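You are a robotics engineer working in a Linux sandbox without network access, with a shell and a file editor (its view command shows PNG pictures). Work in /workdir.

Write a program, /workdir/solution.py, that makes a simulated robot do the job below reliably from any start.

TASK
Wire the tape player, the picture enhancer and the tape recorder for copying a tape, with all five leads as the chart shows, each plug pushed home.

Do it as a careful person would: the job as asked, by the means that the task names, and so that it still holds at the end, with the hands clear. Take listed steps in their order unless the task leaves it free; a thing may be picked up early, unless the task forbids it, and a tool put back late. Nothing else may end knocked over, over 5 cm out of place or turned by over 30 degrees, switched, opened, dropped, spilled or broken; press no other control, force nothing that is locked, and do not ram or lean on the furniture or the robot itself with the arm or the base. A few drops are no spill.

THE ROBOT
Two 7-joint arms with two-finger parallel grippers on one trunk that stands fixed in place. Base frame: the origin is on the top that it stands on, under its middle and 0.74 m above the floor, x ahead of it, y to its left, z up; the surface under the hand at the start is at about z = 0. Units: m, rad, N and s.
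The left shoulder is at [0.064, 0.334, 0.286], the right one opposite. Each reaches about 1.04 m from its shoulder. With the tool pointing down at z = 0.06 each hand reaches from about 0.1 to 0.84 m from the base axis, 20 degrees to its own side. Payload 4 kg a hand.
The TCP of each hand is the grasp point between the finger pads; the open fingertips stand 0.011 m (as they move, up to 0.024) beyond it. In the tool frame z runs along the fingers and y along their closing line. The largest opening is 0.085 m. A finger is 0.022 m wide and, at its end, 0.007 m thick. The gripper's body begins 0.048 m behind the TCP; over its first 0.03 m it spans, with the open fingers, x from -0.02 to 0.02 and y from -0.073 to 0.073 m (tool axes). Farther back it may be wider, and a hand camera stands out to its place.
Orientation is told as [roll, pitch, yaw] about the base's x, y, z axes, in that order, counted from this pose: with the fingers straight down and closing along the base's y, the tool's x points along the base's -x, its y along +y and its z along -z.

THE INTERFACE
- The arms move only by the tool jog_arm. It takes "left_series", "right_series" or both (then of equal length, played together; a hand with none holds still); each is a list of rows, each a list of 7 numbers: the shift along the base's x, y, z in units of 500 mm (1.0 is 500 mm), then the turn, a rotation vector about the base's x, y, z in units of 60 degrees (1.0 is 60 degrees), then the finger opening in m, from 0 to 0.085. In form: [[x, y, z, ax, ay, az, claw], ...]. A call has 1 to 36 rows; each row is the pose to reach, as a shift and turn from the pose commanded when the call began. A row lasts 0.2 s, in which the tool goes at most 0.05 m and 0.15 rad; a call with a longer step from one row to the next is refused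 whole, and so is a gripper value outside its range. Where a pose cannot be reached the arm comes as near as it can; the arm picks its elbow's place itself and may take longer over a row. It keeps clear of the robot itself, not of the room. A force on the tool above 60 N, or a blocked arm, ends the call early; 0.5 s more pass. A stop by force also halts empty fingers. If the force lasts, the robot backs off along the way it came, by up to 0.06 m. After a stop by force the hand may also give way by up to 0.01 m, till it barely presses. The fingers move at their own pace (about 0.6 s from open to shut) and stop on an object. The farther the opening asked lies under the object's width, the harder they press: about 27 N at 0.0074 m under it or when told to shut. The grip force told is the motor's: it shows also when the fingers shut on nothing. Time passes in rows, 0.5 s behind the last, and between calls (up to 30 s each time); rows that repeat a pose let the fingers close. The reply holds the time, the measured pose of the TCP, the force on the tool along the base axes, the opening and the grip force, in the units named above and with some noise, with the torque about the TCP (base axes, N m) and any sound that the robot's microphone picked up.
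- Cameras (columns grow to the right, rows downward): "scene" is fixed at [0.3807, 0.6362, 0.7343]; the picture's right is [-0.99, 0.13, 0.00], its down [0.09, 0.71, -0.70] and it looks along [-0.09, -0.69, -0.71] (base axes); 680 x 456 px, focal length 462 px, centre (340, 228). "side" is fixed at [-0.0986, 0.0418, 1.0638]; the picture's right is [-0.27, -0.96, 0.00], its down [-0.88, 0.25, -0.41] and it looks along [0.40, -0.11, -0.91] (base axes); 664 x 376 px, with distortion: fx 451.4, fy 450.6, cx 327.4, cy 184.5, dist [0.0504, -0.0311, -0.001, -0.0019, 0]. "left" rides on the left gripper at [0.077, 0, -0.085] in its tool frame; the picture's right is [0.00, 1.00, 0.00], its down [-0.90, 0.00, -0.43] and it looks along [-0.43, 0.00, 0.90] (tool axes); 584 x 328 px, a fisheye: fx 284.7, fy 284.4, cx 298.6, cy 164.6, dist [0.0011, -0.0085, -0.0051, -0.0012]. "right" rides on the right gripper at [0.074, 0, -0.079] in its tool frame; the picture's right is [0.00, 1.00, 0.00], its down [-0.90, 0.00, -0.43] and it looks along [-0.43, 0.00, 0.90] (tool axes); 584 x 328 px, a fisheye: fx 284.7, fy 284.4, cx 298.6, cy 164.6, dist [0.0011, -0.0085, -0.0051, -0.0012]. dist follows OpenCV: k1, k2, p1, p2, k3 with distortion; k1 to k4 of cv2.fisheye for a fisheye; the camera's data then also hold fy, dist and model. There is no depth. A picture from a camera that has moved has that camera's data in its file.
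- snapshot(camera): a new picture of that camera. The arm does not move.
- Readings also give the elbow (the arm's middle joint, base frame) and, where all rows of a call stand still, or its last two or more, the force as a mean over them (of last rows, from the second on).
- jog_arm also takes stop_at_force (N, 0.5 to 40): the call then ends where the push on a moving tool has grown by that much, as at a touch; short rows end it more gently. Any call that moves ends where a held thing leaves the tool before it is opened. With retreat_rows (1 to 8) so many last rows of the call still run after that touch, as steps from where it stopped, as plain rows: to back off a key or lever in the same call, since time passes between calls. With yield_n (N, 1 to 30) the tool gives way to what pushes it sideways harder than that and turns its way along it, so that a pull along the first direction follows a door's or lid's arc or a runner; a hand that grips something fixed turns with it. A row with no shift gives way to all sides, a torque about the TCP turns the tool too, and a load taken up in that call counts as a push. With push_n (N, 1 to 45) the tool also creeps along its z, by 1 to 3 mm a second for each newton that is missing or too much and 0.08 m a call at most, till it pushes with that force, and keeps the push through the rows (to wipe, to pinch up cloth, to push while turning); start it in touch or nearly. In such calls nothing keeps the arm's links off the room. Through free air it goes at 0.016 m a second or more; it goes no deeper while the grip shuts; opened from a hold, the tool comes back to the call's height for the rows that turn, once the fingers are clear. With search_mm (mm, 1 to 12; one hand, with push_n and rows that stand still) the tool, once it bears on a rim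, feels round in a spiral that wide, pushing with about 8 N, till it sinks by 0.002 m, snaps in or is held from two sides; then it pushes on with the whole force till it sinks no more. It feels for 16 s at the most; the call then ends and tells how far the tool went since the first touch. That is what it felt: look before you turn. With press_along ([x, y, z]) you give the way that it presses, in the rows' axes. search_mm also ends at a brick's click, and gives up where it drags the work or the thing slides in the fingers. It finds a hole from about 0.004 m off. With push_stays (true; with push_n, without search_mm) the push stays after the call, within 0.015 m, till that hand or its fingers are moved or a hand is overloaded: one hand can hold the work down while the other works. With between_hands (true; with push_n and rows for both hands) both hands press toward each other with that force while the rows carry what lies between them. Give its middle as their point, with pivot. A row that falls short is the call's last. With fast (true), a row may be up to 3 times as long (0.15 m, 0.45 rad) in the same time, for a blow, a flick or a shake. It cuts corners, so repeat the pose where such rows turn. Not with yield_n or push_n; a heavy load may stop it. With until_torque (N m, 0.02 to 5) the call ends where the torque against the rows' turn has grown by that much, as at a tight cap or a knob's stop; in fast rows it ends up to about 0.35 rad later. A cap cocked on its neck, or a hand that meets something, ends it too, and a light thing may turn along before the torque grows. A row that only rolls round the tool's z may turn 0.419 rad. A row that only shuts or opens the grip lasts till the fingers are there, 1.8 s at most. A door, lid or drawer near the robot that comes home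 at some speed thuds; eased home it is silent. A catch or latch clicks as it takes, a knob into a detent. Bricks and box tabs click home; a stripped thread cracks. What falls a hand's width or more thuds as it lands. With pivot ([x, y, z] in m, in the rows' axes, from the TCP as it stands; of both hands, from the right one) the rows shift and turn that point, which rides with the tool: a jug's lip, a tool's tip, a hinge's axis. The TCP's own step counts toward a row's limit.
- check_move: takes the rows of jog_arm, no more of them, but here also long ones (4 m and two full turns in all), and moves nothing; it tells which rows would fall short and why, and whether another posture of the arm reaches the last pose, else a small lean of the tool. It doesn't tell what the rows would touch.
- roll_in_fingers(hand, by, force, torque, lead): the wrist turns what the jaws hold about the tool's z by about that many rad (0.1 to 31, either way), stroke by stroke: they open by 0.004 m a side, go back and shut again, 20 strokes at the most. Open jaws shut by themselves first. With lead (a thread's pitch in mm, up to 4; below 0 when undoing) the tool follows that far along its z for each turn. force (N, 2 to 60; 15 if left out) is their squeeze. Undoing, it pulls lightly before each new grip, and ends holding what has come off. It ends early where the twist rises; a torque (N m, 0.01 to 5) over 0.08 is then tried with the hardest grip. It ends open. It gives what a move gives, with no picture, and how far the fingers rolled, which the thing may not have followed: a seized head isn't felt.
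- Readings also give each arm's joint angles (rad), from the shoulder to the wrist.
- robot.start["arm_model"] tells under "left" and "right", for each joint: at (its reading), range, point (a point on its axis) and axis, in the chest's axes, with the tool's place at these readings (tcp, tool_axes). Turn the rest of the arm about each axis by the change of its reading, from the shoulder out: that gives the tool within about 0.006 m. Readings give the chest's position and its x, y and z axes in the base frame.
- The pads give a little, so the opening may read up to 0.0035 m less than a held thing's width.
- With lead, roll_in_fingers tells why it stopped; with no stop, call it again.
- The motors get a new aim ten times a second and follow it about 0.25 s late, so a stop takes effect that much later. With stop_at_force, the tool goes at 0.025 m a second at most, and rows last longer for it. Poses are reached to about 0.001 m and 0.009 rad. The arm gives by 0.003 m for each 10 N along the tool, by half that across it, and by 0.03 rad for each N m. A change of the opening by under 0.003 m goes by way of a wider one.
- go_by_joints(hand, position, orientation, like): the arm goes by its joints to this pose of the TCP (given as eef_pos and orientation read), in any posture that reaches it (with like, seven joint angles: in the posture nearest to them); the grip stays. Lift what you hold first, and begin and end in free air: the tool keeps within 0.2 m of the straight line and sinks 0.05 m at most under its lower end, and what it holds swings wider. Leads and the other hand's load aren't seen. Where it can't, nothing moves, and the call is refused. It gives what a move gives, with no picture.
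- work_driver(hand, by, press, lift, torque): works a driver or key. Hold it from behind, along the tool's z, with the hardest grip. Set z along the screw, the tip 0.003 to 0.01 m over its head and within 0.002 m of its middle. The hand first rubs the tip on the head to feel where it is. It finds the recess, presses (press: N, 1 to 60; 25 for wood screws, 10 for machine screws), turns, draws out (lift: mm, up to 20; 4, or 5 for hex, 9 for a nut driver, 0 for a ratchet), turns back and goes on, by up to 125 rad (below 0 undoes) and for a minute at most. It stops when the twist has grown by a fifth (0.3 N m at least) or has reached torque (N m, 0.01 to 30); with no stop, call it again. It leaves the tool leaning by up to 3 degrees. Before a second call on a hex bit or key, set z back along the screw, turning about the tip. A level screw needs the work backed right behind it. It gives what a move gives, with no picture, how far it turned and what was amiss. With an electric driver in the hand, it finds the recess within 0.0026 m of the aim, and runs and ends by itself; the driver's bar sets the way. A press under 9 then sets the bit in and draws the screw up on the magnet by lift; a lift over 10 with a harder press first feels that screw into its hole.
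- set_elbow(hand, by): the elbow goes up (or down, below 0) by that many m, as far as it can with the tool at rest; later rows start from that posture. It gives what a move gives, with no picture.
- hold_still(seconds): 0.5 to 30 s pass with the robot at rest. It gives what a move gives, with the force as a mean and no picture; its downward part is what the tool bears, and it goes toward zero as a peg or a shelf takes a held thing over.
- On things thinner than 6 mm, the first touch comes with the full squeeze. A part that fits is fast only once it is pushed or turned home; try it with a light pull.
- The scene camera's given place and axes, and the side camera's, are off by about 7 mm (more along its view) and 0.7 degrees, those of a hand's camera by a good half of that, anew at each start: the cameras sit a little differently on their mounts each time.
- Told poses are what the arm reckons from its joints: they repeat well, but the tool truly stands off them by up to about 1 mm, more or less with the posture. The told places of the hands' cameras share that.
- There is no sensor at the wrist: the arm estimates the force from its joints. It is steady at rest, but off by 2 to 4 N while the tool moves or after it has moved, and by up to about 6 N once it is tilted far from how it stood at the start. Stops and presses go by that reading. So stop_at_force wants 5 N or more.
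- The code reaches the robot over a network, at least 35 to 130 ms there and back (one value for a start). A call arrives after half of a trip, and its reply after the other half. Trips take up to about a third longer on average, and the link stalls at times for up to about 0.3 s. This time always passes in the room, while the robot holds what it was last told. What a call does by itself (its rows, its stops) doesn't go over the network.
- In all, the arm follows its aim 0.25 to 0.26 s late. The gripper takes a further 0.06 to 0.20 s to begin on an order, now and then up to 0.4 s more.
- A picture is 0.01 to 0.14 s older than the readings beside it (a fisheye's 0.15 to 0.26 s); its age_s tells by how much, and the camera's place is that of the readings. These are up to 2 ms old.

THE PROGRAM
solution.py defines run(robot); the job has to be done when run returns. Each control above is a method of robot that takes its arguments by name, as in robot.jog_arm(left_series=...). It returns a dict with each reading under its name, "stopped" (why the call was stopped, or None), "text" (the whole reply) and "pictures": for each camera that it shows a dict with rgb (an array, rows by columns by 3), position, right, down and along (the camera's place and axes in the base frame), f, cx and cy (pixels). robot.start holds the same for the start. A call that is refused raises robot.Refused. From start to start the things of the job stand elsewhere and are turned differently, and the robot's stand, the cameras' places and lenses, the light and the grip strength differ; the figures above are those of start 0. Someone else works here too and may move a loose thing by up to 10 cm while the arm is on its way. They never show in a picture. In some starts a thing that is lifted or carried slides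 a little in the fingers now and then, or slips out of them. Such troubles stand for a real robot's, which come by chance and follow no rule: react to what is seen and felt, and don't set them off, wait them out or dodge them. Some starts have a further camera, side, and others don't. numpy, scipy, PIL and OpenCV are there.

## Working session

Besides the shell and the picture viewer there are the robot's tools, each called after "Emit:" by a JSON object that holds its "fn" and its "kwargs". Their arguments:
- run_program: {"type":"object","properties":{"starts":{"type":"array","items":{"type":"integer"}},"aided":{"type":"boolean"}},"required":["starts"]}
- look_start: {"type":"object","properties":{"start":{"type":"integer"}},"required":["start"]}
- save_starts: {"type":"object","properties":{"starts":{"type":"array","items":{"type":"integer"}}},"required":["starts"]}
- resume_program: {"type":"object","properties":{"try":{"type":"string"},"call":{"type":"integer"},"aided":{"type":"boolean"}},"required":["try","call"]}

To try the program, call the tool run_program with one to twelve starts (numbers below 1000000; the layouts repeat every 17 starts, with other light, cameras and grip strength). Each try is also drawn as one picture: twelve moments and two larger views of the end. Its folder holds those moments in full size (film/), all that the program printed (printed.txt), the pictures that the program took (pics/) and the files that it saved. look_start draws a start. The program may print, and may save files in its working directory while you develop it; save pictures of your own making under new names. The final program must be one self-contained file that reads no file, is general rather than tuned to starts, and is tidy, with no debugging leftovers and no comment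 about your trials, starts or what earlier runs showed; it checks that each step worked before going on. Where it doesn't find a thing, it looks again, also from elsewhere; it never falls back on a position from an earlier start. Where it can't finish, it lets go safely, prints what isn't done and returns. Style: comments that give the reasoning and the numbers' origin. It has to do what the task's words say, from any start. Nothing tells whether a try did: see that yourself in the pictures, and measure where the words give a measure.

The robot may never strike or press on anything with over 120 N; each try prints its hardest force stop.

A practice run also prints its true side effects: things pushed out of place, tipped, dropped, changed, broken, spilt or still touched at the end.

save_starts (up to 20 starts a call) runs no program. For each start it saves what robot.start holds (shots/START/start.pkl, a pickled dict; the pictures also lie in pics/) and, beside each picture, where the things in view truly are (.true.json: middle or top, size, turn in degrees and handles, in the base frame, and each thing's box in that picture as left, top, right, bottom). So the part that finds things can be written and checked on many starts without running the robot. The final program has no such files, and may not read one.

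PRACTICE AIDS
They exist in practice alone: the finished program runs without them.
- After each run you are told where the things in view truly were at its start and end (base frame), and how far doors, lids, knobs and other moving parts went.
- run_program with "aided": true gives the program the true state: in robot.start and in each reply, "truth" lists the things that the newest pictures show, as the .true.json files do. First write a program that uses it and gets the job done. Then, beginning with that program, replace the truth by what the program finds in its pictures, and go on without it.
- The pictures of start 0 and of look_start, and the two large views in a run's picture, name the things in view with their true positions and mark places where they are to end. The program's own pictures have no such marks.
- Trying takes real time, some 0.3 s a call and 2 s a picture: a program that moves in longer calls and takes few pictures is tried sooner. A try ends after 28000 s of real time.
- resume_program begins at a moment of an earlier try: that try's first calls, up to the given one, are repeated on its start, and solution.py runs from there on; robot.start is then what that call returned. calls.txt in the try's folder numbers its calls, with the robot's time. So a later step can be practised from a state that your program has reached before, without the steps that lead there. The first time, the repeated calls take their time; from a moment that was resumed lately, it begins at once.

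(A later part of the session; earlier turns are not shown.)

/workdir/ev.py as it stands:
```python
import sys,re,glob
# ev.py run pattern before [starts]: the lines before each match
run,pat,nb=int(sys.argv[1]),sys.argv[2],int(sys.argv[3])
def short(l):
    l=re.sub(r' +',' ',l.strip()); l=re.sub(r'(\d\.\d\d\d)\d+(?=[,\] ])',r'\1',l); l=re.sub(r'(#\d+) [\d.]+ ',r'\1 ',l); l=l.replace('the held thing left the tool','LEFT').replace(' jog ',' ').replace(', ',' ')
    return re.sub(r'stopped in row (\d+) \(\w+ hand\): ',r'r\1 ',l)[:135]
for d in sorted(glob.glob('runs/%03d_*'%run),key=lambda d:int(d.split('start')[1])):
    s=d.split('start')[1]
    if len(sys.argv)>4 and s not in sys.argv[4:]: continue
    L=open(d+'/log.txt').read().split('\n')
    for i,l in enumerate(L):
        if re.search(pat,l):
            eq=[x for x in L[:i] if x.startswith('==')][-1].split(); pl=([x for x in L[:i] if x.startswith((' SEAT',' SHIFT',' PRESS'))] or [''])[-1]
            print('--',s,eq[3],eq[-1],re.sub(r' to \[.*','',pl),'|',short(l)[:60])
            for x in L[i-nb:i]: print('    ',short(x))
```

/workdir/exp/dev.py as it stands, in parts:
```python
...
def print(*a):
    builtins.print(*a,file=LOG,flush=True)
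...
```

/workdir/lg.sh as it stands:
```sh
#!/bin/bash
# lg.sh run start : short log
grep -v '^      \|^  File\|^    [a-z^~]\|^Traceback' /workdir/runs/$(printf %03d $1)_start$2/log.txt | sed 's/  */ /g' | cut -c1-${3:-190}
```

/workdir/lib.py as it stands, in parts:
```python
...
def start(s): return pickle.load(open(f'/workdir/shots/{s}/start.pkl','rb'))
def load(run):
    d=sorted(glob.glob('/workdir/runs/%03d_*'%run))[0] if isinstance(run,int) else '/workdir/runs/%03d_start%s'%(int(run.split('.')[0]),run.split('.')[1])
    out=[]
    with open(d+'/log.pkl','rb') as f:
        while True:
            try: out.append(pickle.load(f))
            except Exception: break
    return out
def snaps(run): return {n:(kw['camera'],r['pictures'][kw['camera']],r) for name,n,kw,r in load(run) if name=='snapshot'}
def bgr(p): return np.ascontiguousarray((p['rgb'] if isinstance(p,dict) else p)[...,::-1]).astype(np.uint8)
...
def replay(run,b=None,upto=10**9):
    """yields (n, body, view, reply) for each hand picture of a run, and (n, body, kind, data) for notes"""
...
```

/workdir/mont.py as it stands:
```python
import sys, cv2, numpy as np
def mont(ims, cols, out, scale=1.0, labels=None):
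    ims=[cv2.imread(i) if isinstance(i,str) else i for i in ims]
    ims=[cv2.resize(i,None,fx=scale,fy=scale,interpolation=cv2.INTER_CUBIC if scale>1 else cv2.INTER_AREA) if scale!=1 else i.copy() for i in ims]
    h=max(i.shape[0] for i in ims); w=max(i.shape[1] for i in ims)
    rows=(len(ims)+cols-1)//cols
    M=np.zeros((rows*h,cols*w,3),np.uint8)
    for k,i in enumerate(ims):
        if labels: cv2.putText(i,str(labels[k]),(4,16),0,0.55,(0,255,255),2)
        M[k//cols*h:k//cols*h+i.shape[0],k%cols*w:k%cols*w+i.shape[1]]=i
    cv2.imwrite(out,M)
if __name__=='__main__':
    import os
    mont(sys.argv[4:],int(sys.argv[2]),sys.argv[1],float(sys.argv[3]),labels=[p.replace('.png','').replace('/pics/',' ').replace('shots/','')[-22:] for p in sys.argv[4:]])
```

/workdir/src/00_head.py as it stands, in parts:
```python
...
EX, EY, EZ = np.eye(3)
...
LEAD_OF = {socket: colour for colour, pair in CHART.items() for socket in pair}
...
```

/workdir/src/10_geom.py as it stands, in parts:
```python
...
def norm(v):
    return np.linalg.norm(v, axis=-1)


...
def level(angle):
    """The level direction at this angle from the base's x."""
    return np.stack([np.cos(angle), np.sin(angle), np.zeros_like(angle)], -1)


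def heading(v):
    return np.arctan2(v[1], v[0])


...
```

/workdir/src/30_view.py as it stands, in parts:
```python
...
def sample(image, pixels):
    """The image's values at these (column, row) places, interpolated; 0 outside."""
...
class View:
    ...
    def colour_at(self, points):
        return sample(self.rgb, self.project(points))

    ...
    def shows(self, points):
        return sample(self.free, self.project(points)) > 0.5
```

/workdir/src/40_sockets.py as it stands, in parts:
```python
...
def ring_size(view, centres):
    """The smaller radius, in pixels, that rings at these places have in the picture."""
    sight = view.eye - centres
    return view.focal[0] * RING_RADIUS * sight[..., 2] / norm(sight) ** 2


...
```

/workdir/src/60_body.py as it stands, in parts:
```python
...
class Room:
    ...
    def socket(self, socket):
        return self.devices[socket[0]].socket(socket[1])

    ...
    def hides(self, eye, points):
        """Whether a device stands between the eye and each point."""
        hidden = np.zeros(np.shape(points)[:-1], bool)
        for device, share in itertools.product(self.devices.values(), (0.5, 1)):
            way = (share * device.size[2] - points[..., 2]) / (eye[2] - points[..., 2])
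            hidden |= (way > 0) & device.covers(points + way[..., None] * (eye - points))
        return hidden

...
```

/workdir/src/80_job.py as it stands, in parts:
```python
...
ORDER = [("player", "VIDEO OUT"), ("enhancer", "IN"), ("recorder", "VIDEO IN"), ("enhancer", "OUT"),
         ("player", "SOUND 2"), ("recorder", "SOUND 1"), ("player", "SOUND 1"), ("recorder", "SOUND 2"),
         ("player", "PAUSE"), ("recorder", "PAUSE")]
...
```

```bash
cd /workdir && for s in 2 3 4 5 6 7 8 9 10 11 12; do grep 'carry_out.*\(TOUCH\|stopped\)' runs/011_start$s/log.txt | sed "s/  */ /g; s/^/$s/; s/carry_out jog //" | cut -c1-140; done
```

```text
3 #73 149.9 left [0.3661, -0.2012, 0.052] F [2.9, -6.2, -2.0] gap 0.0129 TOUCH r3
3 #93 193.1 right [0.3682, -0.1995, 0.0494] F [3.0, -7.0, 0.9] gap 0.0129 TOUCH r3
3 #113 232.9 left [0.3729, -0.2061, 0.0526] F [-0.3, -4.4, -1.8] gap 0.0129 TOUCH r3
3 #134 276.6 left [0.3612, -0.2101, 0.0552] F [2.3, -7.6, -0.7] gap 0.0129 TOUCH r3
3 #156 324.5 left [0.3707, -0.2083, 0.0525] F [1.6, -5.1, -0.8] gap 0.0129 TOUCH r2
3 #180 377.3 left [0.3635, -0.2073, 0.0542] F [0.4, -8.6, -2.0] gap 0.0129 TOUCH r2
3 #203 425.8 left [0.3725, -0.2047, 0.053] F [2.6, -5.9, -2.5] gap 0.0129 TOUCH r2
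3 #224 472.0 left [0.3666, -0.2079, 0.0546] F [0.2, -5.3, -1.0] gap 0.0129 TOUCH r2
3 #246 519.9 left [0.3701, -0.2128, 0.0546] F [2.4, -5.1, -2.1] gap 0.0129 TOUCH r2
3 #285 607.0 left [0.364, -0.2135, 0.057] F [1.6, -6.0, -1.8] gap 0.0129 TOUCH r2
3 #307 652.0 left [0.369, -0.2117, 0.0546] F [3.2, -7.5, -3.0] gap 0.0129 TOUCH r2
3 #328 695.6 left [0.3545, -0.2097, 0.0539] F [2.9, -6.8, -2.0] gap 0.0129 TOUCH r3
3 #351 747.7 left [0.3471, -0.2189, 0.0575] F [2.7, -4.6, -2.6] gap 0.0129 TOUCH r4
3 #372 794.7 left [0.3546, -0.2157, 0.0583] F [4.1, -5.8, -2.5] gap 0.0129 TOUCH r3
3 #421 901.1 right [0.371, -0.2023, 0.0524] F [3.3, -4.0, 0.3] gap 0.0133 TOUCH r3
4 #494 1045.6 left [0.4575, -0.16, 0.1196] F [-2.0, -3.3, 1.6] gap 0.0131 TOUCH r2
9 #207 424.1 right [0.2847, 0.1278, 0.031] F [0.8, -2.6, 3.9] gap 0.0127 TOUCH r6
10 #641 1306.0 right [0.3724, -0.2551, 0.0281] F [-0.1, 0.9, 1.3] gap 0.0129 TOUCH r7
11 #366 726.8 left [0.4584, 0.1992, 0.1137] F [-0.1, -1.0, 4.0] gap 0.0131 TOUCH r2
12 #389 825.2 left [0.3523, -0.0675, 0.1285] F [5.1, -2.8, 0.3] gap 0.0023 TOUCH r8
```

```bash
cd /workdir && cat > pl.py <<'E'
import sys,re,glob,numpy as np
run=int(sys.argv[1]); good=[]
for d in sorted(glob.glob('runs/%03d_*'%run),key=lambda d:int(d.split('start')[1])):
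    s=d.split('start')[1]
    for l in open(d+'/log.txt'):
        if l.startswith('=='): col=l.split()[3]
        if l.startswith('  guess'): g=re.sub(r' +',' ',l.strip()).split(' ',3)[3]
        if l.startswith(' PLUG'):
            m=re.search(r'err \[(.*?)\]',l); e=np.linalg.norm(np.array(m[1].split(),float)) if m else 99
            if e>5: print(s,col,re.sub(r'(\.\d\d\d)\d+',r'\1',re.sub(r' +',' ',l.strip()[5:].split('err')[0])+' E%.0f'%e+' | '+g).replace('head ','h').replace('match ','m').replace('tilt ','t'))
            else: good.append((col,float(re.search(r'match (\S+)',l)[1])))
for c in ('yellow','green','white','red','blue'): print(c,np.percentile([m for k,m in good if k==c] or [0],[0,10,50,100]).round(2),sum(k==c for k,m in good))
E
python3 pl.py 11
```

```text
4 green #469 [ 0.471 -0.157 0.105] h-5 t-78 m0.67  E17 | [ 0.468 -0.158 0.093] h-44 m0.70
4 green #487 [ 0.471 -0.162 0.096] h-43 t79 m0.64  E7 | [ 0.471 -0.157 0.105] h-5 m0.67
5 white #214 [0.406 0.081 0.109] h63 t-71 m0.40  E223 | [0.420 0.097 0.081] h173 m0.45
5 white #390 [0.415 0.123 0.088] h-82 t-85 m0.31  E116 | [0.406 0.081 0.109] h63 m0.40
5 white #438 [0.440 0.21 0.152] h-94 t-71 m0.44  E69 | [0.442 0.180 0.153] h-42 m0.39
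5 white #510 [0.405 0.076 0.117] h111 t-63 m0.30  E166 | [0.420 0.085 0.081] h177 m0.41
5 white #530 [0.429 0.135 0.093] h-146 t65 m0.34  E101 | [0.463 0.160 0.092] h56 m0.39
5 white #551 [0.466 0.210 0.179] h-152 t59 m0.35  E94 | [0.445 0.196 0.130] h-102 m0.36
5 white #640 [0.462 0.145 0.100] h-78 t-35 m0.30  E89 | [0.452 0.151 0.081] h29 m0.44
6 white #408 [0.459 0.171 0.097] h-99 t-37 m0.38  E11 | [0.437 0.222 0.081] h-94 m0.39
6 white #447 [ 0.432 -0.038 0.074] h154 t60 m0.32  E219 | [ 0.429 -0.033 0.064 ] h-52 m0.33
6 white #484 [0.460 0.036 0.088] h161 t43 m0.31  E141 | [0.424 0.032 0.081] h166 m0.37
6 white #500 [0.425 0.119 0.118] h-146 t0 m0.31  E75 | [0.421 0.148 0.081] h-126 m0.38
6 white #552 [0.427 0.119 0.108] h-148 t68 m0.30  E70 | [0.449 0.091 0.135] h-18 m0.56
6 white #615 [0.423 0.077 0.087] h9 t32 m0.38  E108 | [0.427 0.119 0.108] h-148 m0.30
6 white #631 [ 0.425 -0.170 0.089] h-11 t-70 m0.34  E96 | [ 0.425 -0.168 0.081] h-44 m0.45
6 white #655 [0.429 0.038 0.087] h-22 t-31 m0.32  E143 | [0.423 0.077 0.081] h9 m0.38
7 white #368 [0.424 0.122 0.115] h-157 t38 m0.33  E162 | [0.459 0.121 0.097] h-23 m0.39
7 white #394 [0.433 0.233 0.138] h-92 t-37 m0.40  E70 | [0.466 0.200 0.151] h-145 m0.44
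7 white #434 [0.574 0.328 0.111] h72 t-59 m0.30  E139 | [0.543 0.336 0.140] h-158 m0.37
7 white #481 [ 0.403 -0.053 0.126] h-93 t-75 m0.30  E121 | [ 0.408 -0.075 0.081] h-175 m0.39
7 white #537 [0.533 0.222 0.089] h-151 t49 m0.33  E106 | [0.579 0.219 0.081] h90 m0.41
7 white #598 [0.416 0.372 0.083] h-175 t7 m0.36  E96 | [0.411 0.370 0.081] h-178 m0.42
7 white #622 [0.442 0.267 0.134] h78 t-48 m0.32  E47 | [0.476 0.303 0.148] h-174 m0.39
7 white #715 [ 0.429 -0.154 0.115] h139 t22 m0.41  E30 | [ 0.408 -0.125 0.130] h-98 m0.31
7 white #780 [0.436 0.178 0.136] h75 t51 m0.42  E113 | [0.422 0.198 0.101] h-95 m0.30
8 white #344 [ 0.413 -0.153 0.121] h109 t17 m0.31  E89 | [ 0.421 -0.139 0.081] h-171 m0.42
8 white #440 [ 0.445 -0.134 0.089] h-149 t76 m0.35  E92 | [ 0.448 -0.136 0.079] h-72 m0.46
8 white #456 [ 0.549 -0.199 0.088 ] h164 t37 m0.31  E96 | [ 0.588 -0.156 0.081] h89 m0.36
8 white #462 [0.446 0.224 0.096] h-100 t-45 m0.46  E8 | [0.414 0.272 0.081] h-172 m0.43
8 white #484 [ 0.538 -0.208 0.114 ] h12 t-45 m0.34  E86 | [ 0.552 -0.200 0.142] h-94 m0.31
8 white #543 [0.418 0.092 0.116] h18 t-31 m0.39  E141 | [0.426 0.085 0.082] h-64 m0.31
8 white #618 [0.427 0.084 0.089] h-82 t-72 m0.35  E145 | [0.433 0.075 0.081] h-175 m0.48
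9 white #469 [0.447 0.039 0.097] h31 t-38 m0.36  E163 | [ 0.432 -0.017 0.096] h64 m0.35
9 white #504 [0.403 0.109 0.100] h-131 t-34 m0.42  E102 | [0.381 0.070 0.071] h-134 m0.31
9 white #541 [ 0.460 -0.163 0.109] h145 t48 m0.32  E114 | [ 0.448 -0.155 0.108] h-127 m0.40
9 white #649 [0.410 0.128 0.088] h69 t32 m0.43  E81 | [0.424 0.145 0.081] h-122 m0.52
10 white #186 [0.432 0.142 0.110] h20 t-51 m0.30  E357 | [0.410 0.152 0.081] h169 m0.45
10 white #250 [0.460 0.144 0.090] h13 t-55 m0.34  E323 | [0.446 0.147 0.096] h110 m0.35
10 white #506 [0.539 0.242 0.110] h-21 t-45 m0.31  E428 | [0.577 0.247 0.117] h-103 m0.33
10 white #619 [ 0.442 -0.086 0.089] h12 t-49 m0.37  E93 | [ 0.486 -0.089 0.085] h89 m0.36
11 red #331 [0.461 0.199 0.093] h-23 t-75 m0.66  E5 | [0.459 0.200 0.086] h-34 m0.72
11 red #346 [0.461 0.200 0.094] h-12 t-75 m0.68  E6 | [0.461 0.199 0.093] h-23 m0.66
11 red #359 [0.460 0.195 0.089] h35 t-53 m0.56  E6 | [0.461 0.200 0.094] h-12 m0.68
11 white #619 [0.411 0.139 0.096] h-97 t2 m0.31  E120 | [0.430 0.099 0.081] h-179 m0.46
11 white #688 [0.432 0.157 0.087] h82 t-34 m0.31  E99 | [0.427 0.099 0.081] h-179 m0.45
12 yellow #41 [0.377 0.015 0.014] h-108 t-78 m0.55  E7 | [0.374 0.049 0.006] h-86 m0.65
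12 yellow #78 [0.461 0.032 0.074] h-100 t-61 m0.31  E114 | [0.468 0.063 0.066] h-92 m0.43
yellow [0.53 0.64 0.7  0.83] 50
green [0.71 0.72 0.83 0.89] 52
white [0.36 0.43 0.62 0.74] 34
red [0.72 0.88 0.9  0.9 ] 31
blue [0.76 0.78 0.84 0.89] 28
```

```bash
cd /workdir && python3 ev.py 11 'heard:.*pop' 2; echo; ./lg.sh 11 3 170 | tail -8; tail -5 runs/011_start3/log.txt | sed 's/  */ /g' | cut -c1-150
```

```text
-- 4 green 3  SHIFT left roll 30 lean -25 skew 0 rev 0 st 0.007 side -135 | #495 lay_back left [0.433 -0.156 0.124] F [-3.2 -3.2 14.2] g
     #493 take left [0.457 -0.161 0.112] F [-1.64 -4.78 0.08] gap 0.0134
     #494 carry_out left [0.457 -0.16 0.119] F [-2.0 -3.3 1.6] gap 0.013 TOUCH r2
-- 6 white 5  SHIFT left roll -150 lean -25 skew 0 rev 1 st 0.007 side -135 | #559 lay_back left [0.415 0.102 0.266] F [-0.5 -1.6 0.6] gap
     #557 take left [0.416 0.102 0.116] F [-0.96 -0.83 -0.26] gap 0.0029
     #558 lay_back left [0.416 0.102 0.116] F [-0.86 -0.54 -0.44] gap 0.0241
-- 8 white 2  SEAT right roll 0 lean 58 skew -12 rev 0 st 0.019 side -120 | #328 close_views go_ right [0.386 -0.211 0.267] F [0.9 -2.3 
     guess #327 white [ 0.449 -0.272 0.006] head -176 match 0.41
     guess #327 white [ 0.559 -0.085 0.006] head -72 match 0.44
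-- 9 red 1  SEAT left roll 0 lean 42 skew 0 rev 0 st 0.019 side 165 | #123 close_views left [0.271 0.232 0.079] F [5.5 -0.8 0.1] g
     == #122 t266 red ('player' 'SOUND 2') 1
     guess #122 red [0.299 0.325 0.006] head 87 match 0.79
-- 10 white 1  SEAT right roll -150 lean 58 skew -12 rev 0 st 0.019 side 165 | #261 lay_back right [0.441 0.145 0.304] F [0.6 1.6 -2.0] gap
     #259 take right [0.441 0.145 0.096] F [-0.1 1.42 -2.05] gap 0.0028
     #260 lay_back right [0.441 0.145 0.095] F [0.28 0.97 -2.24] gap 0.028
-- 11 red 5  SEAT left roll 0 lean 58 skew 0 rev 0 st 0.019 side 105 | #367 lay_back left [0.477 0.208 0.122] F [1.8 -2.1 -2.8] gap
     #365 take left [0.458 0.199 0.110] F [-1.77 2.63 1.56] gap 0.0131
     #366 carry_out left [0.458 0.199 0.113] F [-0.1 -1.0 4.0] gap 0.013 TOUCH r2
-- 12 green 3  SEAT right roll 0 lean 50 skew 0 rev 0 st 0.019 side -90 | #160 close_views right [0.331 -0.319 0.110] F [0.3 -0.3 -1.2
     == #159 t336 green ('recorder' 'VIDEO IN') 3
     guess #159 green [ 0.325 -0.353 0.007] head -90 match 1.00

 guess #425 green [ 0.3875 -0.2069 0.0087] head 96 match 0.83
 PLUG #431 [ 0.3843 -0.2057 0.0065] head 106 tilt 0 match 0.84 err [-0.7 0.3 -0.5] yaw -153.0 tilt 87
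Setback: no way to take the green plug where it lies.
== #431 t915 green ('enhancer', 'OUT') 8
 guess #431 green [ 0.3843 -0.2057 0.0083] head 106 match 0.84
 PLUG #437 [ 0.3843 -0.2054 0.0065] head 106 tilt 0 match 0.84 err [-0.7 0.6 -0.5] yaw -153.0 tilt 87
 SHIFT left roll 0 lean -25 skew 25 rev 0 st 0.007 side 135 to [ 0.232 -0.147 0.008] cost 1.74
 #445 946.0 take jog left [-1.2099, 0.9602, 0.6418] F [1377.5, -548.19, -11635.91] gap 0.0429 stopped in row 1: the simulation cannot go on; the commanded pose is now the
 #440 937.4 get_ready jog left [0.4952, 0.082, 0.3976] F [1.3, -0.2, -1.3] gap 0.0242
 #441 941.0 get_ready jog left [0.378, -0.197, 0.1419] F [2.6, 0.2, -1.5] gap 0.0242
 #442 942.9 take jog left [0.3797, -0.1945, 0.0511] F [2.8, 0.7, -0.4] gap 0.032
 #444 945.2 take jog left [0.3794, -0.1957, 0.0264] F [0.3, -1.3, -1.8] gap 0.032
 #445 946.0 take jog left [-1.2099, 0.9602, 0.6418] F [1377.5, -548.19, -11635.91] gap 0.0429 stopped in row 1: the simulation cannot go on; the comma
```

```bash
cd /workdir && for s in 4 6 7 8 9 11 12; do echo -n "$s: "; grep -A12 'REVIEW' runs/011_start$s/log.txt | grep 'REVIEW\|seated' | sed 's/ REVIEW //; s/  seated/ s/; s/ snaps /\//; s/ pops /\//' | tr '\n' ' '; echo; done
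```

```text
4: #387 player  s 8/8/0 #427 enhancer  s 10/10/0 #432 player  s 10/10/0 #438 recorder  s 9/10/0 #498 enhancer  s 9/10/1 #502 player  s 9/10/1 #509 recorder  s 9/10/1 
6: #277 enhancer  s 10/10/0 #283 player  s 9/10/0 #294 recorder  s 8/10/0 #559 enhancer  s 8/10/1 #563 player  s 7/10/1 #572 recorder  s 7/10/1 
7: #303 enhancer  s 10/10/0 #308 player  s 9/10/0 #317 recorder  s 9/10/0 #786 enhancer  s 9/10/0 #791 player  s 9/10/0 #794 recorder  s 9/10/0 
8: #295 enhancer  s 10/10/0 #299 player  s 10/10/0 #305 recorder  s 9/10/0 #353 enhancer  s 9/10/1 #357 player  s 8/10/1 #367 recorder  s 7/10/1 
9: #145 enhancer  s 4/5/2 #159 player  s 3/5/2 #168 recorder  s 3/5/2 #420 enhancer  s 10/12/2 #424 player  s 9/12/2 #433 recorder  s 9/12/2 
11: #252 enhancer  s 10/10/0 #255 player  s 8/10/0 #265 recorder  s 8/10/0 #370 enhancer  s 8/10/1 #373 player  s 8/10/1 #376 recorder  s 7/10/1 #649 player  s 7/10/1 
12: #177 enhancer  s 3/3/1 #180 player  s 2/3/1 #189 recorder  s 2/3/1 #569 enhancer  s 9/10/1 #572 player  s 8/10/1 #582 recorder  s 8/10/1 
```

```bash
cd /workdir && cat > seg.sh <<'E'
#!/bin/bash
# seg.sh run start from to
awk -v a=$3 -v b=$4 '{ if (match($0,/#[0-9]+/)) n=substr($0,RSTART+1,RLENGTH-1)+0; if (n>=a && n<=b) print }' runs/$(printf %03d $1)_start$2/log.txt | sed 's/  */ /g; s/\([0-9]\.[0-9][0-9][0-9]\)[0-9]*/\1/g; s/, / /g; s/ jog / /; s/\(#[0-9]*\) [0-9.]* /\1 /' | grep -v "${5:-XXXX}" | cut -c1-150
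E
chmod +x seg.sh; ./seg.sh 11 9 106 124 'get_ready'; ./seg.sh 11 12 140 161 'get_ready'; python3 - <<'E'
from lib import *
ims=[];lab=[]
for r,ns in (('11.9',(118,119,120,125,126,127,128)),('11.12',(152,153,154,155,156,157,158,162,163,164,165))):
    S=snaps(r)
    for n in ns:
        if n in S: ims.append(bgr(S[n][1])); lab.append(r+' %d'%n)
mont(ims,3,'tmp/a.png',0.75,labels=lab)
E
```

```text
 #107 close_views left [0.324 -0.099 0.109] F [2.7 0.7 -2.0] gap 0.023
 #108 close_views left [0.323 -0.099 0.109] F [2.17 0.12 -1.86] gap 0.023
 PLUG #109 [ 0.353 -0.066 0.011] head 60 tilt -27 match 0.76 err [ 0.5 1.1 -0.2] yaw -22.0 tilt 63
 SEAT left roll 0 lean 42 skew 0 rev 0 st 0.019 side 165 to [ 0.441 -0.09 0.079] cost 0.48
 #112 take left [0.356 -0.062 0.054] F [1.8 0.2 -0.2] gap 0.023
 #114 take left [0.350 -0.072 0.032] F [3.3 -0.3 -0.2] gap 0.023
 #115 take left [0.349 -0.072 0.033] F [2.93 0.58 -0.8] gap 0.012
 #116 carry_out left [0.350 -0.072 0.099] F [2.3 0.9 -1.1] gap 0.012
 #117 carry_out left [0.426 -0.085 0.109] F [1.3 -0.9 -2.1] gap 0.012
 #119 push_home left [0.425 -0.084 0.109] F [1.8 -2.6 -1.3] gap 0.012
 #120 push_home left [0.425 -0.085 0.088] F [2.6 -1.4 3.3] gap 0.012 heard: snap TOUCH r16
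 #121 carry_out left [0.425 -0.085 0.088] F [2.51 -1.81 2.74] gap 0.024
 #122 carry_out left [0.384 -0.074 0.138] F [1.7 -0.8 -0.8] gap 0.024
== #122 t266 red ('player' 'SOUND 2') 1
 guess #122 red [0.299 0.325 0.006] head 87 match 0.79
 #123 close_views left [0.271 0.232 0.079] F [5.5 -0.8 0.1] gap 0.024 heard: pop pop
 #124 close_views left [0.271 0.232 0.079] F [5.34 -0.61 0.13] gap 0.024
 #140 close_views left [0.364 0.267 0.118] F [0.6 1.1 1.7] gap 0.024
 #141 close_views left [0.365 0.267 0.119] F [1.11 0.88 0.83] gap 0.024
 #143 close_views left [0.364 0.248 0.117] F [0.4 1.7 -0.7] gap 0.024
 #144 close_views left [0.364 0.248 0.117] F [0.71 1.56 -0.66] gap 0.024
 PLUG #145 [0.373 0.283 0.006] head 72 tilt 0 match 0.69 err [ 0.1 0.7 -0.5] yaw 163.0 tilt 90
 SEAT right roll 0 lean 50 skew 0 rev 0 st 0.019 side -90 to [0.462 0.034 0.08 ] cost 0.71
 #149 take right [0.369 0.268 0.049] F [1.2 1.2 -1.7] gap 0.022
 #151 take right [0.367 0.268 0.023] F [0.6 0.2 -1.3] gap 0.022
 #152 take right [0.368 0.268 0.024] F [0.82 0.6 -1.59] gap 0.012
 #153 carry_out right [0.368 0.267 0.098] F [0.2 1.1 -2.9] gap 0.012
 #154 carry_out right [0.461 0.017 0.111] F [0.1 0.8 -0.7] gap 0.012
 #156 push_home right [0.461 0.017 0.111] F [-0.1 0.9 -1.3] gap 0.012
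 #157 push_home right [0.461 0.016 0.089] F [0.5 0.1 0.0] gap 0.012 heard: snap TOUCH r17
 #158 carry_out right [0.461 0.016 0.089] F [0.63 0.01 -0.47] gap 0.023
 #159 carry_out right [0.460 -0.019 0.141] F [2.5 6.5 -5.9] gap 0.022
== #159 t336 green ('recorder' 'VIDEO IN') 3
 guess #159 green [ 0.325 -0.353 0.007] head -90 match 1.00
 #160 close_views right [0.331 -0.319 0.110] F [0.3 -0.3 -1.2] gap 0.023 heard: pop
 #161 close_views right [0.332 -0.319 0.110] F [0.21 -0.71 -1.62] gap 0.023
```

View /workdir/tmp/a.png

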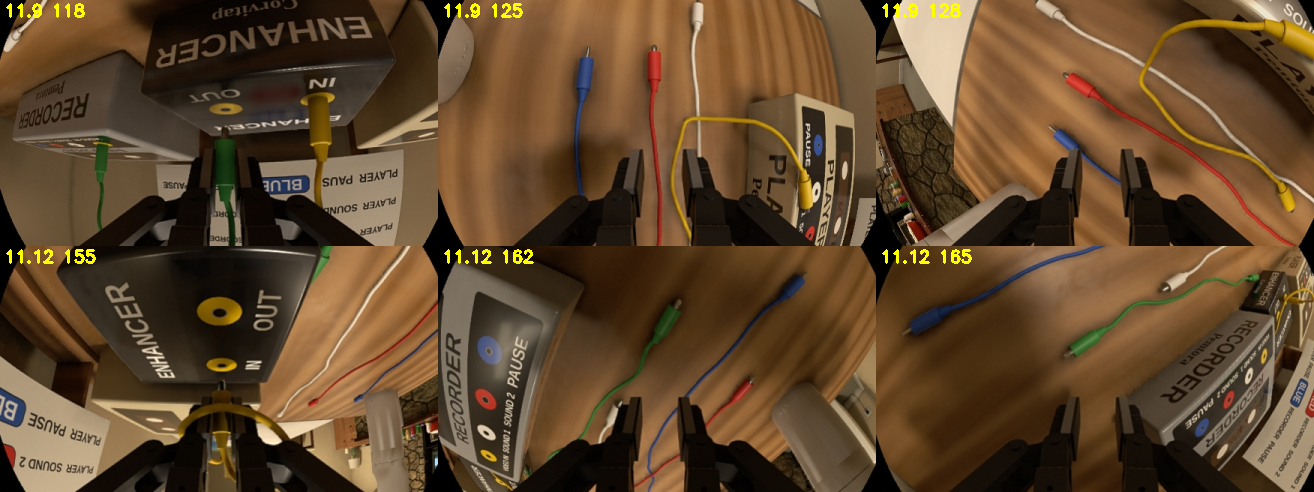

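```bash
cd /workdir && python3 - <<'E'
from lib import *
ims=[];lab=[]
for r,a,b in (('11.6',283,304),('11.11',255,264),('11.4',438,448)):
    S=snaps(r)
    for n in S:
        if a<n<=b and S[n][2]['tag']=='review': ims.append(bgr(S[n][1])); lab.append(r+' %d'%n)
mont(ims[:12],3,'tmp/a.png',0.75,labels=lab[:12])
E
```

```text
(no output)
```

View /workdir/tmp/a.png

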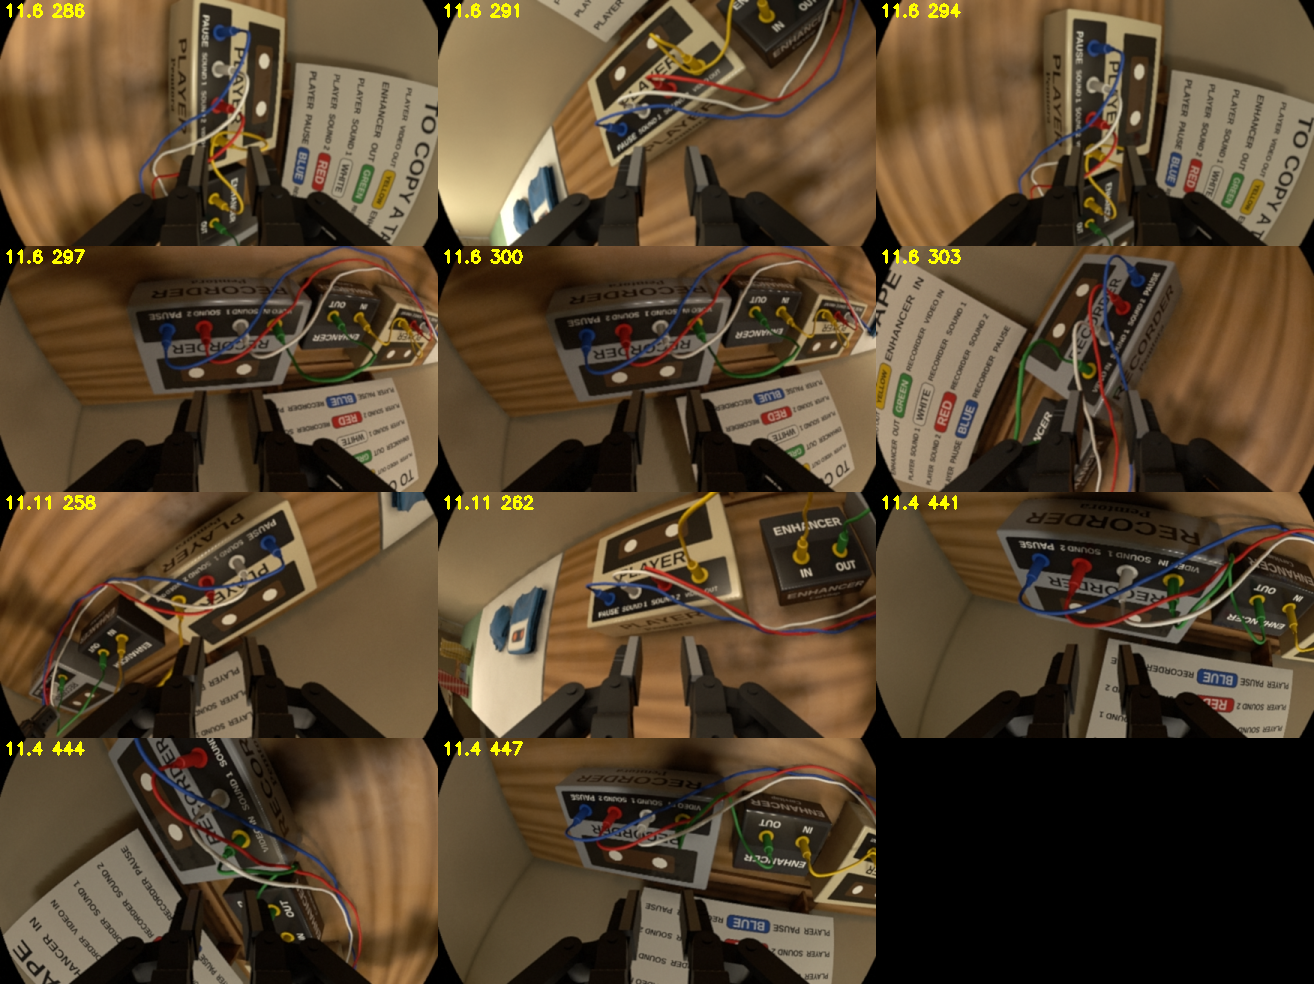

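```bash
cd /workdir && cat > k6.py <<'E'
from lib import *
out=[]
for s in sys.argv[2:]:
    for n,b,v,r in replay('11.'+s):
        if not isinstance(v,View): continue
        for so in ORDER:
            foot=b.room.socket(so); col=LEAD_OF[so]
            if not v.shows(foot+0.012*level(np.arange(6.))).all() or ring_size(v,foot)<6 or b.room.hides(v.eye,foot+0.001*EZ): continue
            T=[t for t in v.truth if t['name']==col+' plug' and norm(t['centre']-foot-0.016*EZ)<0.012]
            x,y=np.mgrid[-16:16.1:0.5,-16:16.1:0.5]/1000; a=level(heading(foot-v.eye))
            out.append((s,n,so,bool(T),so in b.room.seated,v.tag,ring_size(v,foot),v.colour_at(foot+x[...,None]*a+y[...,None]*np.cross(EZ,a))))
pickle.dump(out,open(sys.argv[1],'wb'))
E
export OMP_NUM_THREADS=1 OPENBLAS_NUM_THREADS=1; python3 k6.py tmp/s1.pkl 1 2 4 5 6 7 & python3 k6.py tmp/s2.pkl 8 9 10 11 12; wait
cat > k7.py <<'E'
from lib import *
import collections
D=pickle.load(open('tmp/s1.pkl','rb'))+pickle.load(open('tmp/s2.pkl','rb'))
def feat(P):
    at=lambda p:sample(P,(p[...,[1,0]]*2000+32))
    c=np.stack(np.meshgrid(*[np.linspace(-0.0015,0.0015,5)]*2,[0.0]),-1).reshape(-1,1,3); sp=level(np.arange(0,2*np.pi,np.pi/12))
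    hole=at(c+0.0012*sp).max(-1).mean(-1); ring=at(c+0.0075*sp); out=at(c+0.0145*sp).max(-1)
    med=np.median(ring,1); odd=np.percentile(np.abs(ring-med[:,None]).max(-1),85,axis=1)
    return ((med.max(-1)-np.maximum(hole,np.percentile(out,75,axis=1))-odd)/med.max(-1)).max()
R=collections.defaultdict(list); bad=[]
for s,n,so,T,seated,tag,size,P in D:
    if T!=seated: continue
    f=feat(P); R[LEAD_OF[so],T].append(f)
    if T and f>0.2: bad.append((f,P))
for k in sorted(R): print(k,len(R[k]),np.percentile(R[k],[0,5,10,25,50,75,95,99,100]).round(2))
bad.sort(key=lambda x:-x[0]); ok=[(feat(d[-1]),d[-1]) for d in D[::97] if not d[3] and not d[4]][:12]
L=bad[:24]+ok; mont([cv2.resize(bgr(np.clip(p,0,255)),None,fx=1.6,fy=1.6) for f,p in L],12,'tmp/a.png',1,labels=['%.2f'%f for f,p in L])
E
python3 k7.py
```

```text
('blue', False) 205 [-0.62  0.16  0.22  0.38  0.51  0.63  0.75  0.79  0.81]
('blue', True) 314 [-2.04 -0.71 -0.46 -0.15  0.05  0.09  0.17  0.24  0.3 ]
('green', False) 152 [-1.59  0.03  0.17  0.44  0.66  0.75  0.82  0.86  0.88]
('green', True) 498 [-1.48 -0.84 -0.59 -0.34 -0.24 -0.18 -0.09  0.11  0.22]
('red', False) 176 [-0.58 -0.17  0.16  0.37  0.57  0.73  0.81  0.84  0.85]
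('red', True) 416 [-1.66 -0.96 -0.71 -0.41 -0.07  0.06  0.14  0.18  0.26]
('white', False) 197 [-0.57 -0.22  0.01  0.42  0.69  0.78  0.82  0.84  0.84]
('white', True) 147 [-1.58 -0.51 -0.37 -0.17 -0.07  0.    0.07  0.11  0.13]
('yellow', False) 114 [-0.51  0.    0.07  0.4   0.62  0.75  0.8   0.84  0.84]
('yellow', True) 690 [-1.1  -0.54 -0.38 -0.13  0.03  0.08  0.14  0.19  0.26]
```

View /workdir/tmp/a.png

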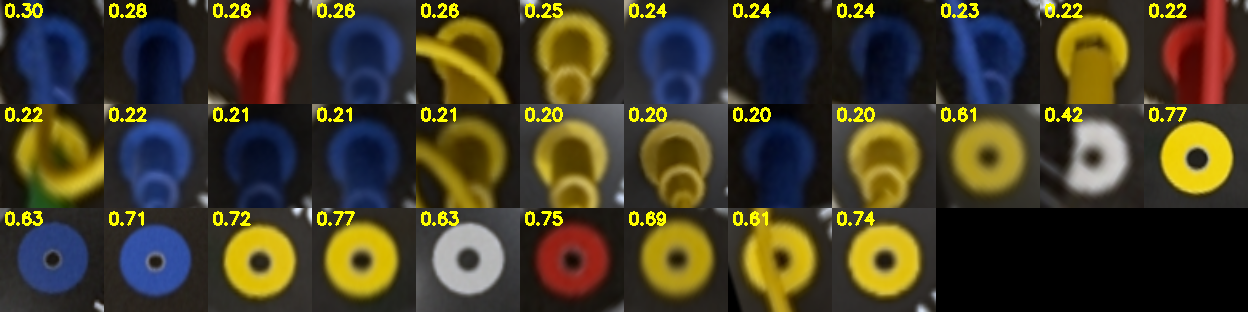

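```bash
cd /workdir && cat > sm.py <<'E'
import sys,re,glob
# sm.py run start[:upto] ...: one line for each try that wasn't a plain first-go seating
for a in sys.argv[2:] or sorted((d.split('start')[1] for d in glob.glob('runs/%03d_*'%int(sys.argv[1]))),key=int):
    s,_,up=a.partition(':'); T=open('runs/%03d_start%s/log.txt'%(int(sys.argv[1]),s)).read(); print('START',s)
    for blk in T.split('\n== ')[1:]:
        h=blk.split('\n')[0]; n=int(h.split()[0][1:])
        if up and n>int(up): break
        o=['#%d'%n,h.split()[2],re.search(r"\('(\w)",h)[1]+h.split()[-1]]
        m=re.search(r'PLUG #\d+ \[(.*?)\] head (\S+) tilt (\S+) match (\S+)',blk)
        if m: o.append('(%s) h%s t%s'%(' '.join('%.0f'%(float(x)*1000) for x in m[1].split()),m[2],m[3]))
        g=blk.count('  guess')
        if g>2: o.append('g%d'%g)
        for m in re.finditer(r'(SEAT|SHIFT|FREE) (\w)\w* roll (\S+) lean (\S+) skew (\S+) rev (\S+) st 0.(\S+) side (\S+) to \[(.*?)\] cost (\S+)',blk):
            o.append('%s %s r%s l%s k%s'%m.groups()[:5]+(' st%d>(%s)'%(int(m[7]),' '.join('%.0f'%(float(x)*1000) for x in m[9].split())) if m[1]!='SEAT' else '')+' s%s c%.1f'%(m[8],float(m[10])))
        sb=re.findall(r'^Setback: (.*)',blk,re.M); o+=['!'+re.sub(r'the |, do not.*','',x)[:28] for x in sb]
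        if re.search('heard:.*pop',blk): o.append('POP')
        if ' PRESS' in blk: o.append('PRESS%d'%blk.count(' PRESS'))
        if sb or 'SHIFT' in blk or 'FREE' in blk or 'POP' in o or g>2: print(' ',*o)
E
python3 sm.py 11 2 4:427 5:390 6:277 7:303 8:295 9:420 10:250 12
```

```text
START 2
  #14 yellow p1 (273 387 6) h95 t0 SHIFT l r0 l-50 k0 st7>(190 527 8) s112 c0.1
  #51 yellow e1 (293 215 6) h105 t0 !no way to take yellow plug w
  #58 yellow e2 (293 214 6) h104 t0 SHIFT r r-30 l25 k0 st50>(252 248 8) s68 c1.0
  #247 blue p1 (144 427 6) h91 t0 SHIFT l r0 l-50 k0 st7>(234 526 8) s135 c0.2
  #281 blue r1 (154 -220 6) h-97 t0 SEAT r r0 l58 k0 s-75 c1.0 !arm has no room for that mov
  #303 blue r2 (156 -222 6) h-103 t0 SEAT r r0 l58 k0 s-75 c0.9 !arm has no room for that mov
  #320 blue r3 (156 -222 6) h-106 t0 SEAT r r0 l58 k12 s-75 c1.2 !right arm has no room for ca
  #329 blue r4 (157 -222 6) h-106 t0 SHIFT r r0 l50 k0 st7>(238 -160 8) s-90 c0.2
START 4
  #14 yellow p1 (374 431 6) h90 t0 SHIFT l r0 l-25 k0 st7>(304 491 8) s112 c0.2
  #101 green e1 (350 -84 6) h77 t0 SHIFT r r0 l-25 k0 st7>(359 -26 8) s135 c0.6
  #183 white p1 (313 359 6) h96 t0 g24 SEAT l r0 l58 k0 s90 c0.5
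  #364 blue p1 (211 417 6) h93 t0 SEAT l r0 l58 k12 s75 c1.3 !plug did not snap in.
START 5
  #74 green e1 (371 -16 6) h100 t0 SHIFT l r0 l-25 k25 st7>(339 -26 8) s135 c1.1
  #118 red p1 (282 201 6) h92 t0 SHIFT r r0 l-25 k0 st86>(309 101 8) s90 c1.5
  #158 white r1 (407 81 109) h63 t-71 g7 SEAT r r-60 l58 k0 s-45 c0.8 !plug is not where it was mea
  #370 white p2 (415 124 88) h-82 t-85 g4 SEAT r r120 l58 k0 s165 c0.6 !fingers, 2.9 mm apart
START 6
  #56 green r1 (391 -473 6) h-88 t0 SHIFT r r0 l25 k0 st7>(294 -492 8) s-113 c0.6
  #90 green e1 (387 -60 12) h35 t-22 SEAT l r0 l42 k0 s165 c0.5 !plug is not where it was mea
  #116 green e2 (401 -22 12) h51 t-24 SHIFT l r-30 l25 k0 st50>(362 -84 8) s112 c1.0
START 7
  #65 green r1 (410 -392 6) h-80 t0 SHIFT l r0 l25 k0 st7>(315 -398 8) s-90 c0.8
  #104 green e1 (376 32 6) h45 t0 g3 SEAT l r0 l50 k0 s165 c0.9
  #140 red p1 (379 258 6) h75 t0 SHIFT r r0 l25 k-25 st50>(338 224 8) s68 c2.0
  #247 blue p1 (190 528 6) h93 t0 SHIFT l r0 l-25 k0 st7>(186 545 8) s135 c0.2
START 8
  #14 yellow p1 (363 374 6) h90 t0 SEAT r r0 l22 k24 s-165 c4.2 !right arm has no room for ca
  #69 green r1 (383 -340 6) h-94 t0 SHIFT l r0 l50 k25 st74>(329 -346 8) s-90 c2.5
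  #194 red r1 (377 -406 6) h-88 t0 SHIFT l r0 l25 k25 st7>(323 -318 8) s-90 c1.1
START 9
  #14 yellow p1 (393 297 10) h67 t3 SHIFT r r0 l50 k0 st110>(312 308 8) s90 c1.8
  #122 red p1 (291 329 6) h90 t0 SEAT l r0 l58 k0 s60 c0.6 POP
  #172 yellow p3 (326 91 6) h-107 t0 SEAT r r0 l22 k0 s180 c4.1 !fingers, 3.2 mm apart
  #193 yellow p4 (324 83 9) h-99 t3 SHIFT r r0 l25 k0 st13>(283 123 8) s-113 c0.5
  #209 yellow e2 (285 122 6) h-125 t0 SHIFT l r0 l50 k0 st50>(286 223 8) s-113 c0.9
  #285 white p1 (339 294 6) h89 t0 g7 SEAT l r0 l58 k-12 s90 c0.6
START 10
  #35 yellow e1 (379 10 12) h-56 t-25 g3 SEAT l r0 l42 k0 s-120 c0.5
  #136 white r1 (397 -204 6) h-82 t0 SHIFT r r30 l25 k0 st50>(355 -169 8) s-67 c1.6 !fingers, 0.0 mm apart
  #150 white r2 (433 143 110) h20 t-51 g5 SEAT r r60 l58 k0 s-60 c0.4 !fingers, 2.1 mm apart
  #215 white p1 (460 144 91) h13 t-55 g7 SEAT r r-150 l58 k-12 s165 c0.9 !fingers, 2.8 mm apart POP
START 12
  #35 yellow e1 (378 15 14) h-108 t-78 SEAT r r30 l58 k0 s-90 c0.2 !fingers, 0.0 mm apart
  #50 yellow e2 (398 16 14) h114 t-27 SHIFT l r-30 l25 k0 st7>(352 221 8) s158 c1.1
  #72 yellow e3 (462 32 74) h-100 t-61 SEAT r r0 l50 k0 s-75 c0.3 !plug is not where it was mea
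  #84 green r1 (382 -354 6) h-92 t0 SHIFT l r30 l50 k0 st50>(314 -344 8) s-90 c1.5 !fingers, 0.4 mm apart
  #99 yellow e4 (357 217 6) h85 t0 SHIFT r r0 l25 k0 st7>(373 290 8) s68 c0.5
  #120 green r2 (379 -354 6) h-99 t0 SHIFT r r0 l-25 k0 st7>(325 -360 8) s-90 c0.2
  #159 green r3 (326 -353 6) h-90 t0 SEAT r r0 l50 k0 s-60 c0.5 POP
  #196 yellow p2 g4 !robot refused: it found no w
  #223 yellow p3 (572 -88 16) h47 t-19 !no way to take yellow plug w
  #241 yellow p4 (573 -89 12) h42 t-26 !no way to take yellow plug w
  #248 yellow p5 (573 -88 12) h41 t-31 SHIFT l r-30 l25 k0 st158>(450 -76 82) s-67 c2.5
  #266 yellow p6 (460 -177 84) h-126 t-8 g3 SEAT l r0 l32 k24 s-135 c3.8 !fingers, 0.0 mm apart
  #292 yellow p7 !robot refused: it found no w
  #305 yellow p8 (459 -204 83) h-164 t3 SHIFT r r0 l-25 k0 st19>(277 -16 8) s180 c0.8
  #360 yellow p9 (396 -69 6) h117 t0 g3 SHIFT l r-60 l25 k0 st86>(347 -15 8) s180 c1.4 !lead is caught.
  #393 yellow p10 (393 -96 6) h114 t0 SHIFT r r-90 l50 k0 st74>(343 -80 8) s-67 c1.6 !plug is not where it was mea
  #502 blue p1 (136 327 7) h94 t3 SHIFT r r0 l50 k0 st86>(243 219 8) s68 c1.6
```

```bash
cd /workdir && ./seg.sh 11 2 290 303 'close_v\|guess'; ./seg.sh 11 4 378 387 'close_v\|guess'; ./seg.sh 11 9 182 192 'close_v\|guess'; python3 - <<'E'
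from lib import *
ims=[];lab=[]
for r,a,b in (('11.4',372,384),('11.6',90,116),('11.12',35,50),('11.9',178,192)):
    S=snaps(r)
    for n in S:
        if a<n<=b: ims.append(bgr(S[n][1])); lab.append(r+' %d '%n+S[n][2]['tag'])
mont(ims[:12],3,'tmp/a.png',0.75,labels=lab[:12])
E
```

```text
 PLUG #291 [ 0.153 -0.219 0.006] head -97 tilt 0 match 0.86 err [ 0.5 2.4 -0.5] yaw 172.0 tilt 90
 SEAT right roll 0 lean 58 skew 0 rev 0 st 0.019 side -75 to [ 0.373 -0.27 0.094] cost 1.04
 #292 get_ready right [0.161 -0.203 0.090] F [1.4 1.3 -0.6] gap 0.023
 #293 get_ready right [0.156 -0.202 0.077] F [0.0 -0.1 1.3] gap 0.023
 #294 get_ready go_ right [0.155 -0.202 0.077] F [0.4 -0.3 0.0] gap 0.023
 #295 take right [0.156 -0.201 0.047] F [0.2 1.1 1.5] gap 0.023
 #297 take right [0.156 -0.201 0.022] F [1.4 1.6 1.1] gap 0.023
 #298 take right [0.156 -0.201 0.022] F [1.71 1.75 1.47] gap 0.012
 #299 carry_out right [0.155 -0.202 0.175] F [0.3 1.0 -0.6] gap 0.012
 #300 lay_back right [0.155 -0.201 0.046] F [0.8 1.0 -0.5] gap 0.012
 #301 lay_back right [0.155 -0.201 0.022] F [0.0 1.1 1.6] gap 0.012
 #302 lay_back right [0.155 -0.202 0.022] F [-0.01 0.76 0.99] gap 0.024
 #303 lay_back right [0.156 -0.201 0.082] F [1.7 2.5 -1.3] gap 0.024
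Setback: the arm has no room for that move.
== #303 t710 blue ('recorder' 'PAUSE') 2
 #378 carry_out left [0.446 0.320 0.132] F [-2.8 1.8 1.0] gap 0.012
 #380 push_home left [0.447 0.320 0.132] F [-1.5 0.5 2.7] gap 0.012
 #381 push_home left [0.447 0.321 0.120] F [-0.6 0.0 4.3] gap 0.012 TOUCH r11
 #382 push_home left [0.450 0.315 0.113] F [-1.31 -0.22 10.31] gap 0.012 the left tool went since the first touch: [0.002 -0.005 -0.007]
 #383 push_home left [0.449 0.312 0.109] F [0.04 -2.1 13.99] gap 0.012
 #384 lay_back left [0.213 0.401 0.041] F [1.8 -2.6 2.8] gap 0.012
 #385 lay_back left [0.213 0.402 0.035] F [2.5 -2.1 2.2] gap 0.012 TOUCH r4
 #386 lay_back left [0.213 0.401 0.035] F [2.34 -2.56 0.47] gap 0.028
 #387 lay_back left [0.213 0.401 0.155] F [2.7 -5.8 -3.0] gap 0.028
Setback: the plug did not snap in.
 REVIEW #387 player
 PLUG #185 [0.325 0.090 0.006] head -107 tilt 0 match 0.65 err [-1.3 -1.3 -0.5] yaw 165.0 tilt 90
 SEAT right roll 0 lean 22 skew 0 rev 0 st 0.019 side 180 to [0.442 0.101 0.094] cost 4.11
 #186 get_ready go_ right [0.339 -0.039 0.241] F [3.3 -2.4 5.7] gap 0.023
 #187 get_ready go_ right [0.328 0.101 0.171] F [0.7 -1.8 3.6] gap 0.023
 #188 take right [0.329 0.102 0.051] F [0.3 -2.7 2.3] gap 0.023
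 #190 take right [0.329 0.101 0.028] F [-0.3 -1.5 6.5] gap 0.023
 #191 take right [0.329 0.103 0.034] F [0.02 -1.22 12.52] gap 0.003
 #192 lay_back right [0.329 0.103 0.035] F [1.2 -2.19 2.72] gap 0.024
```

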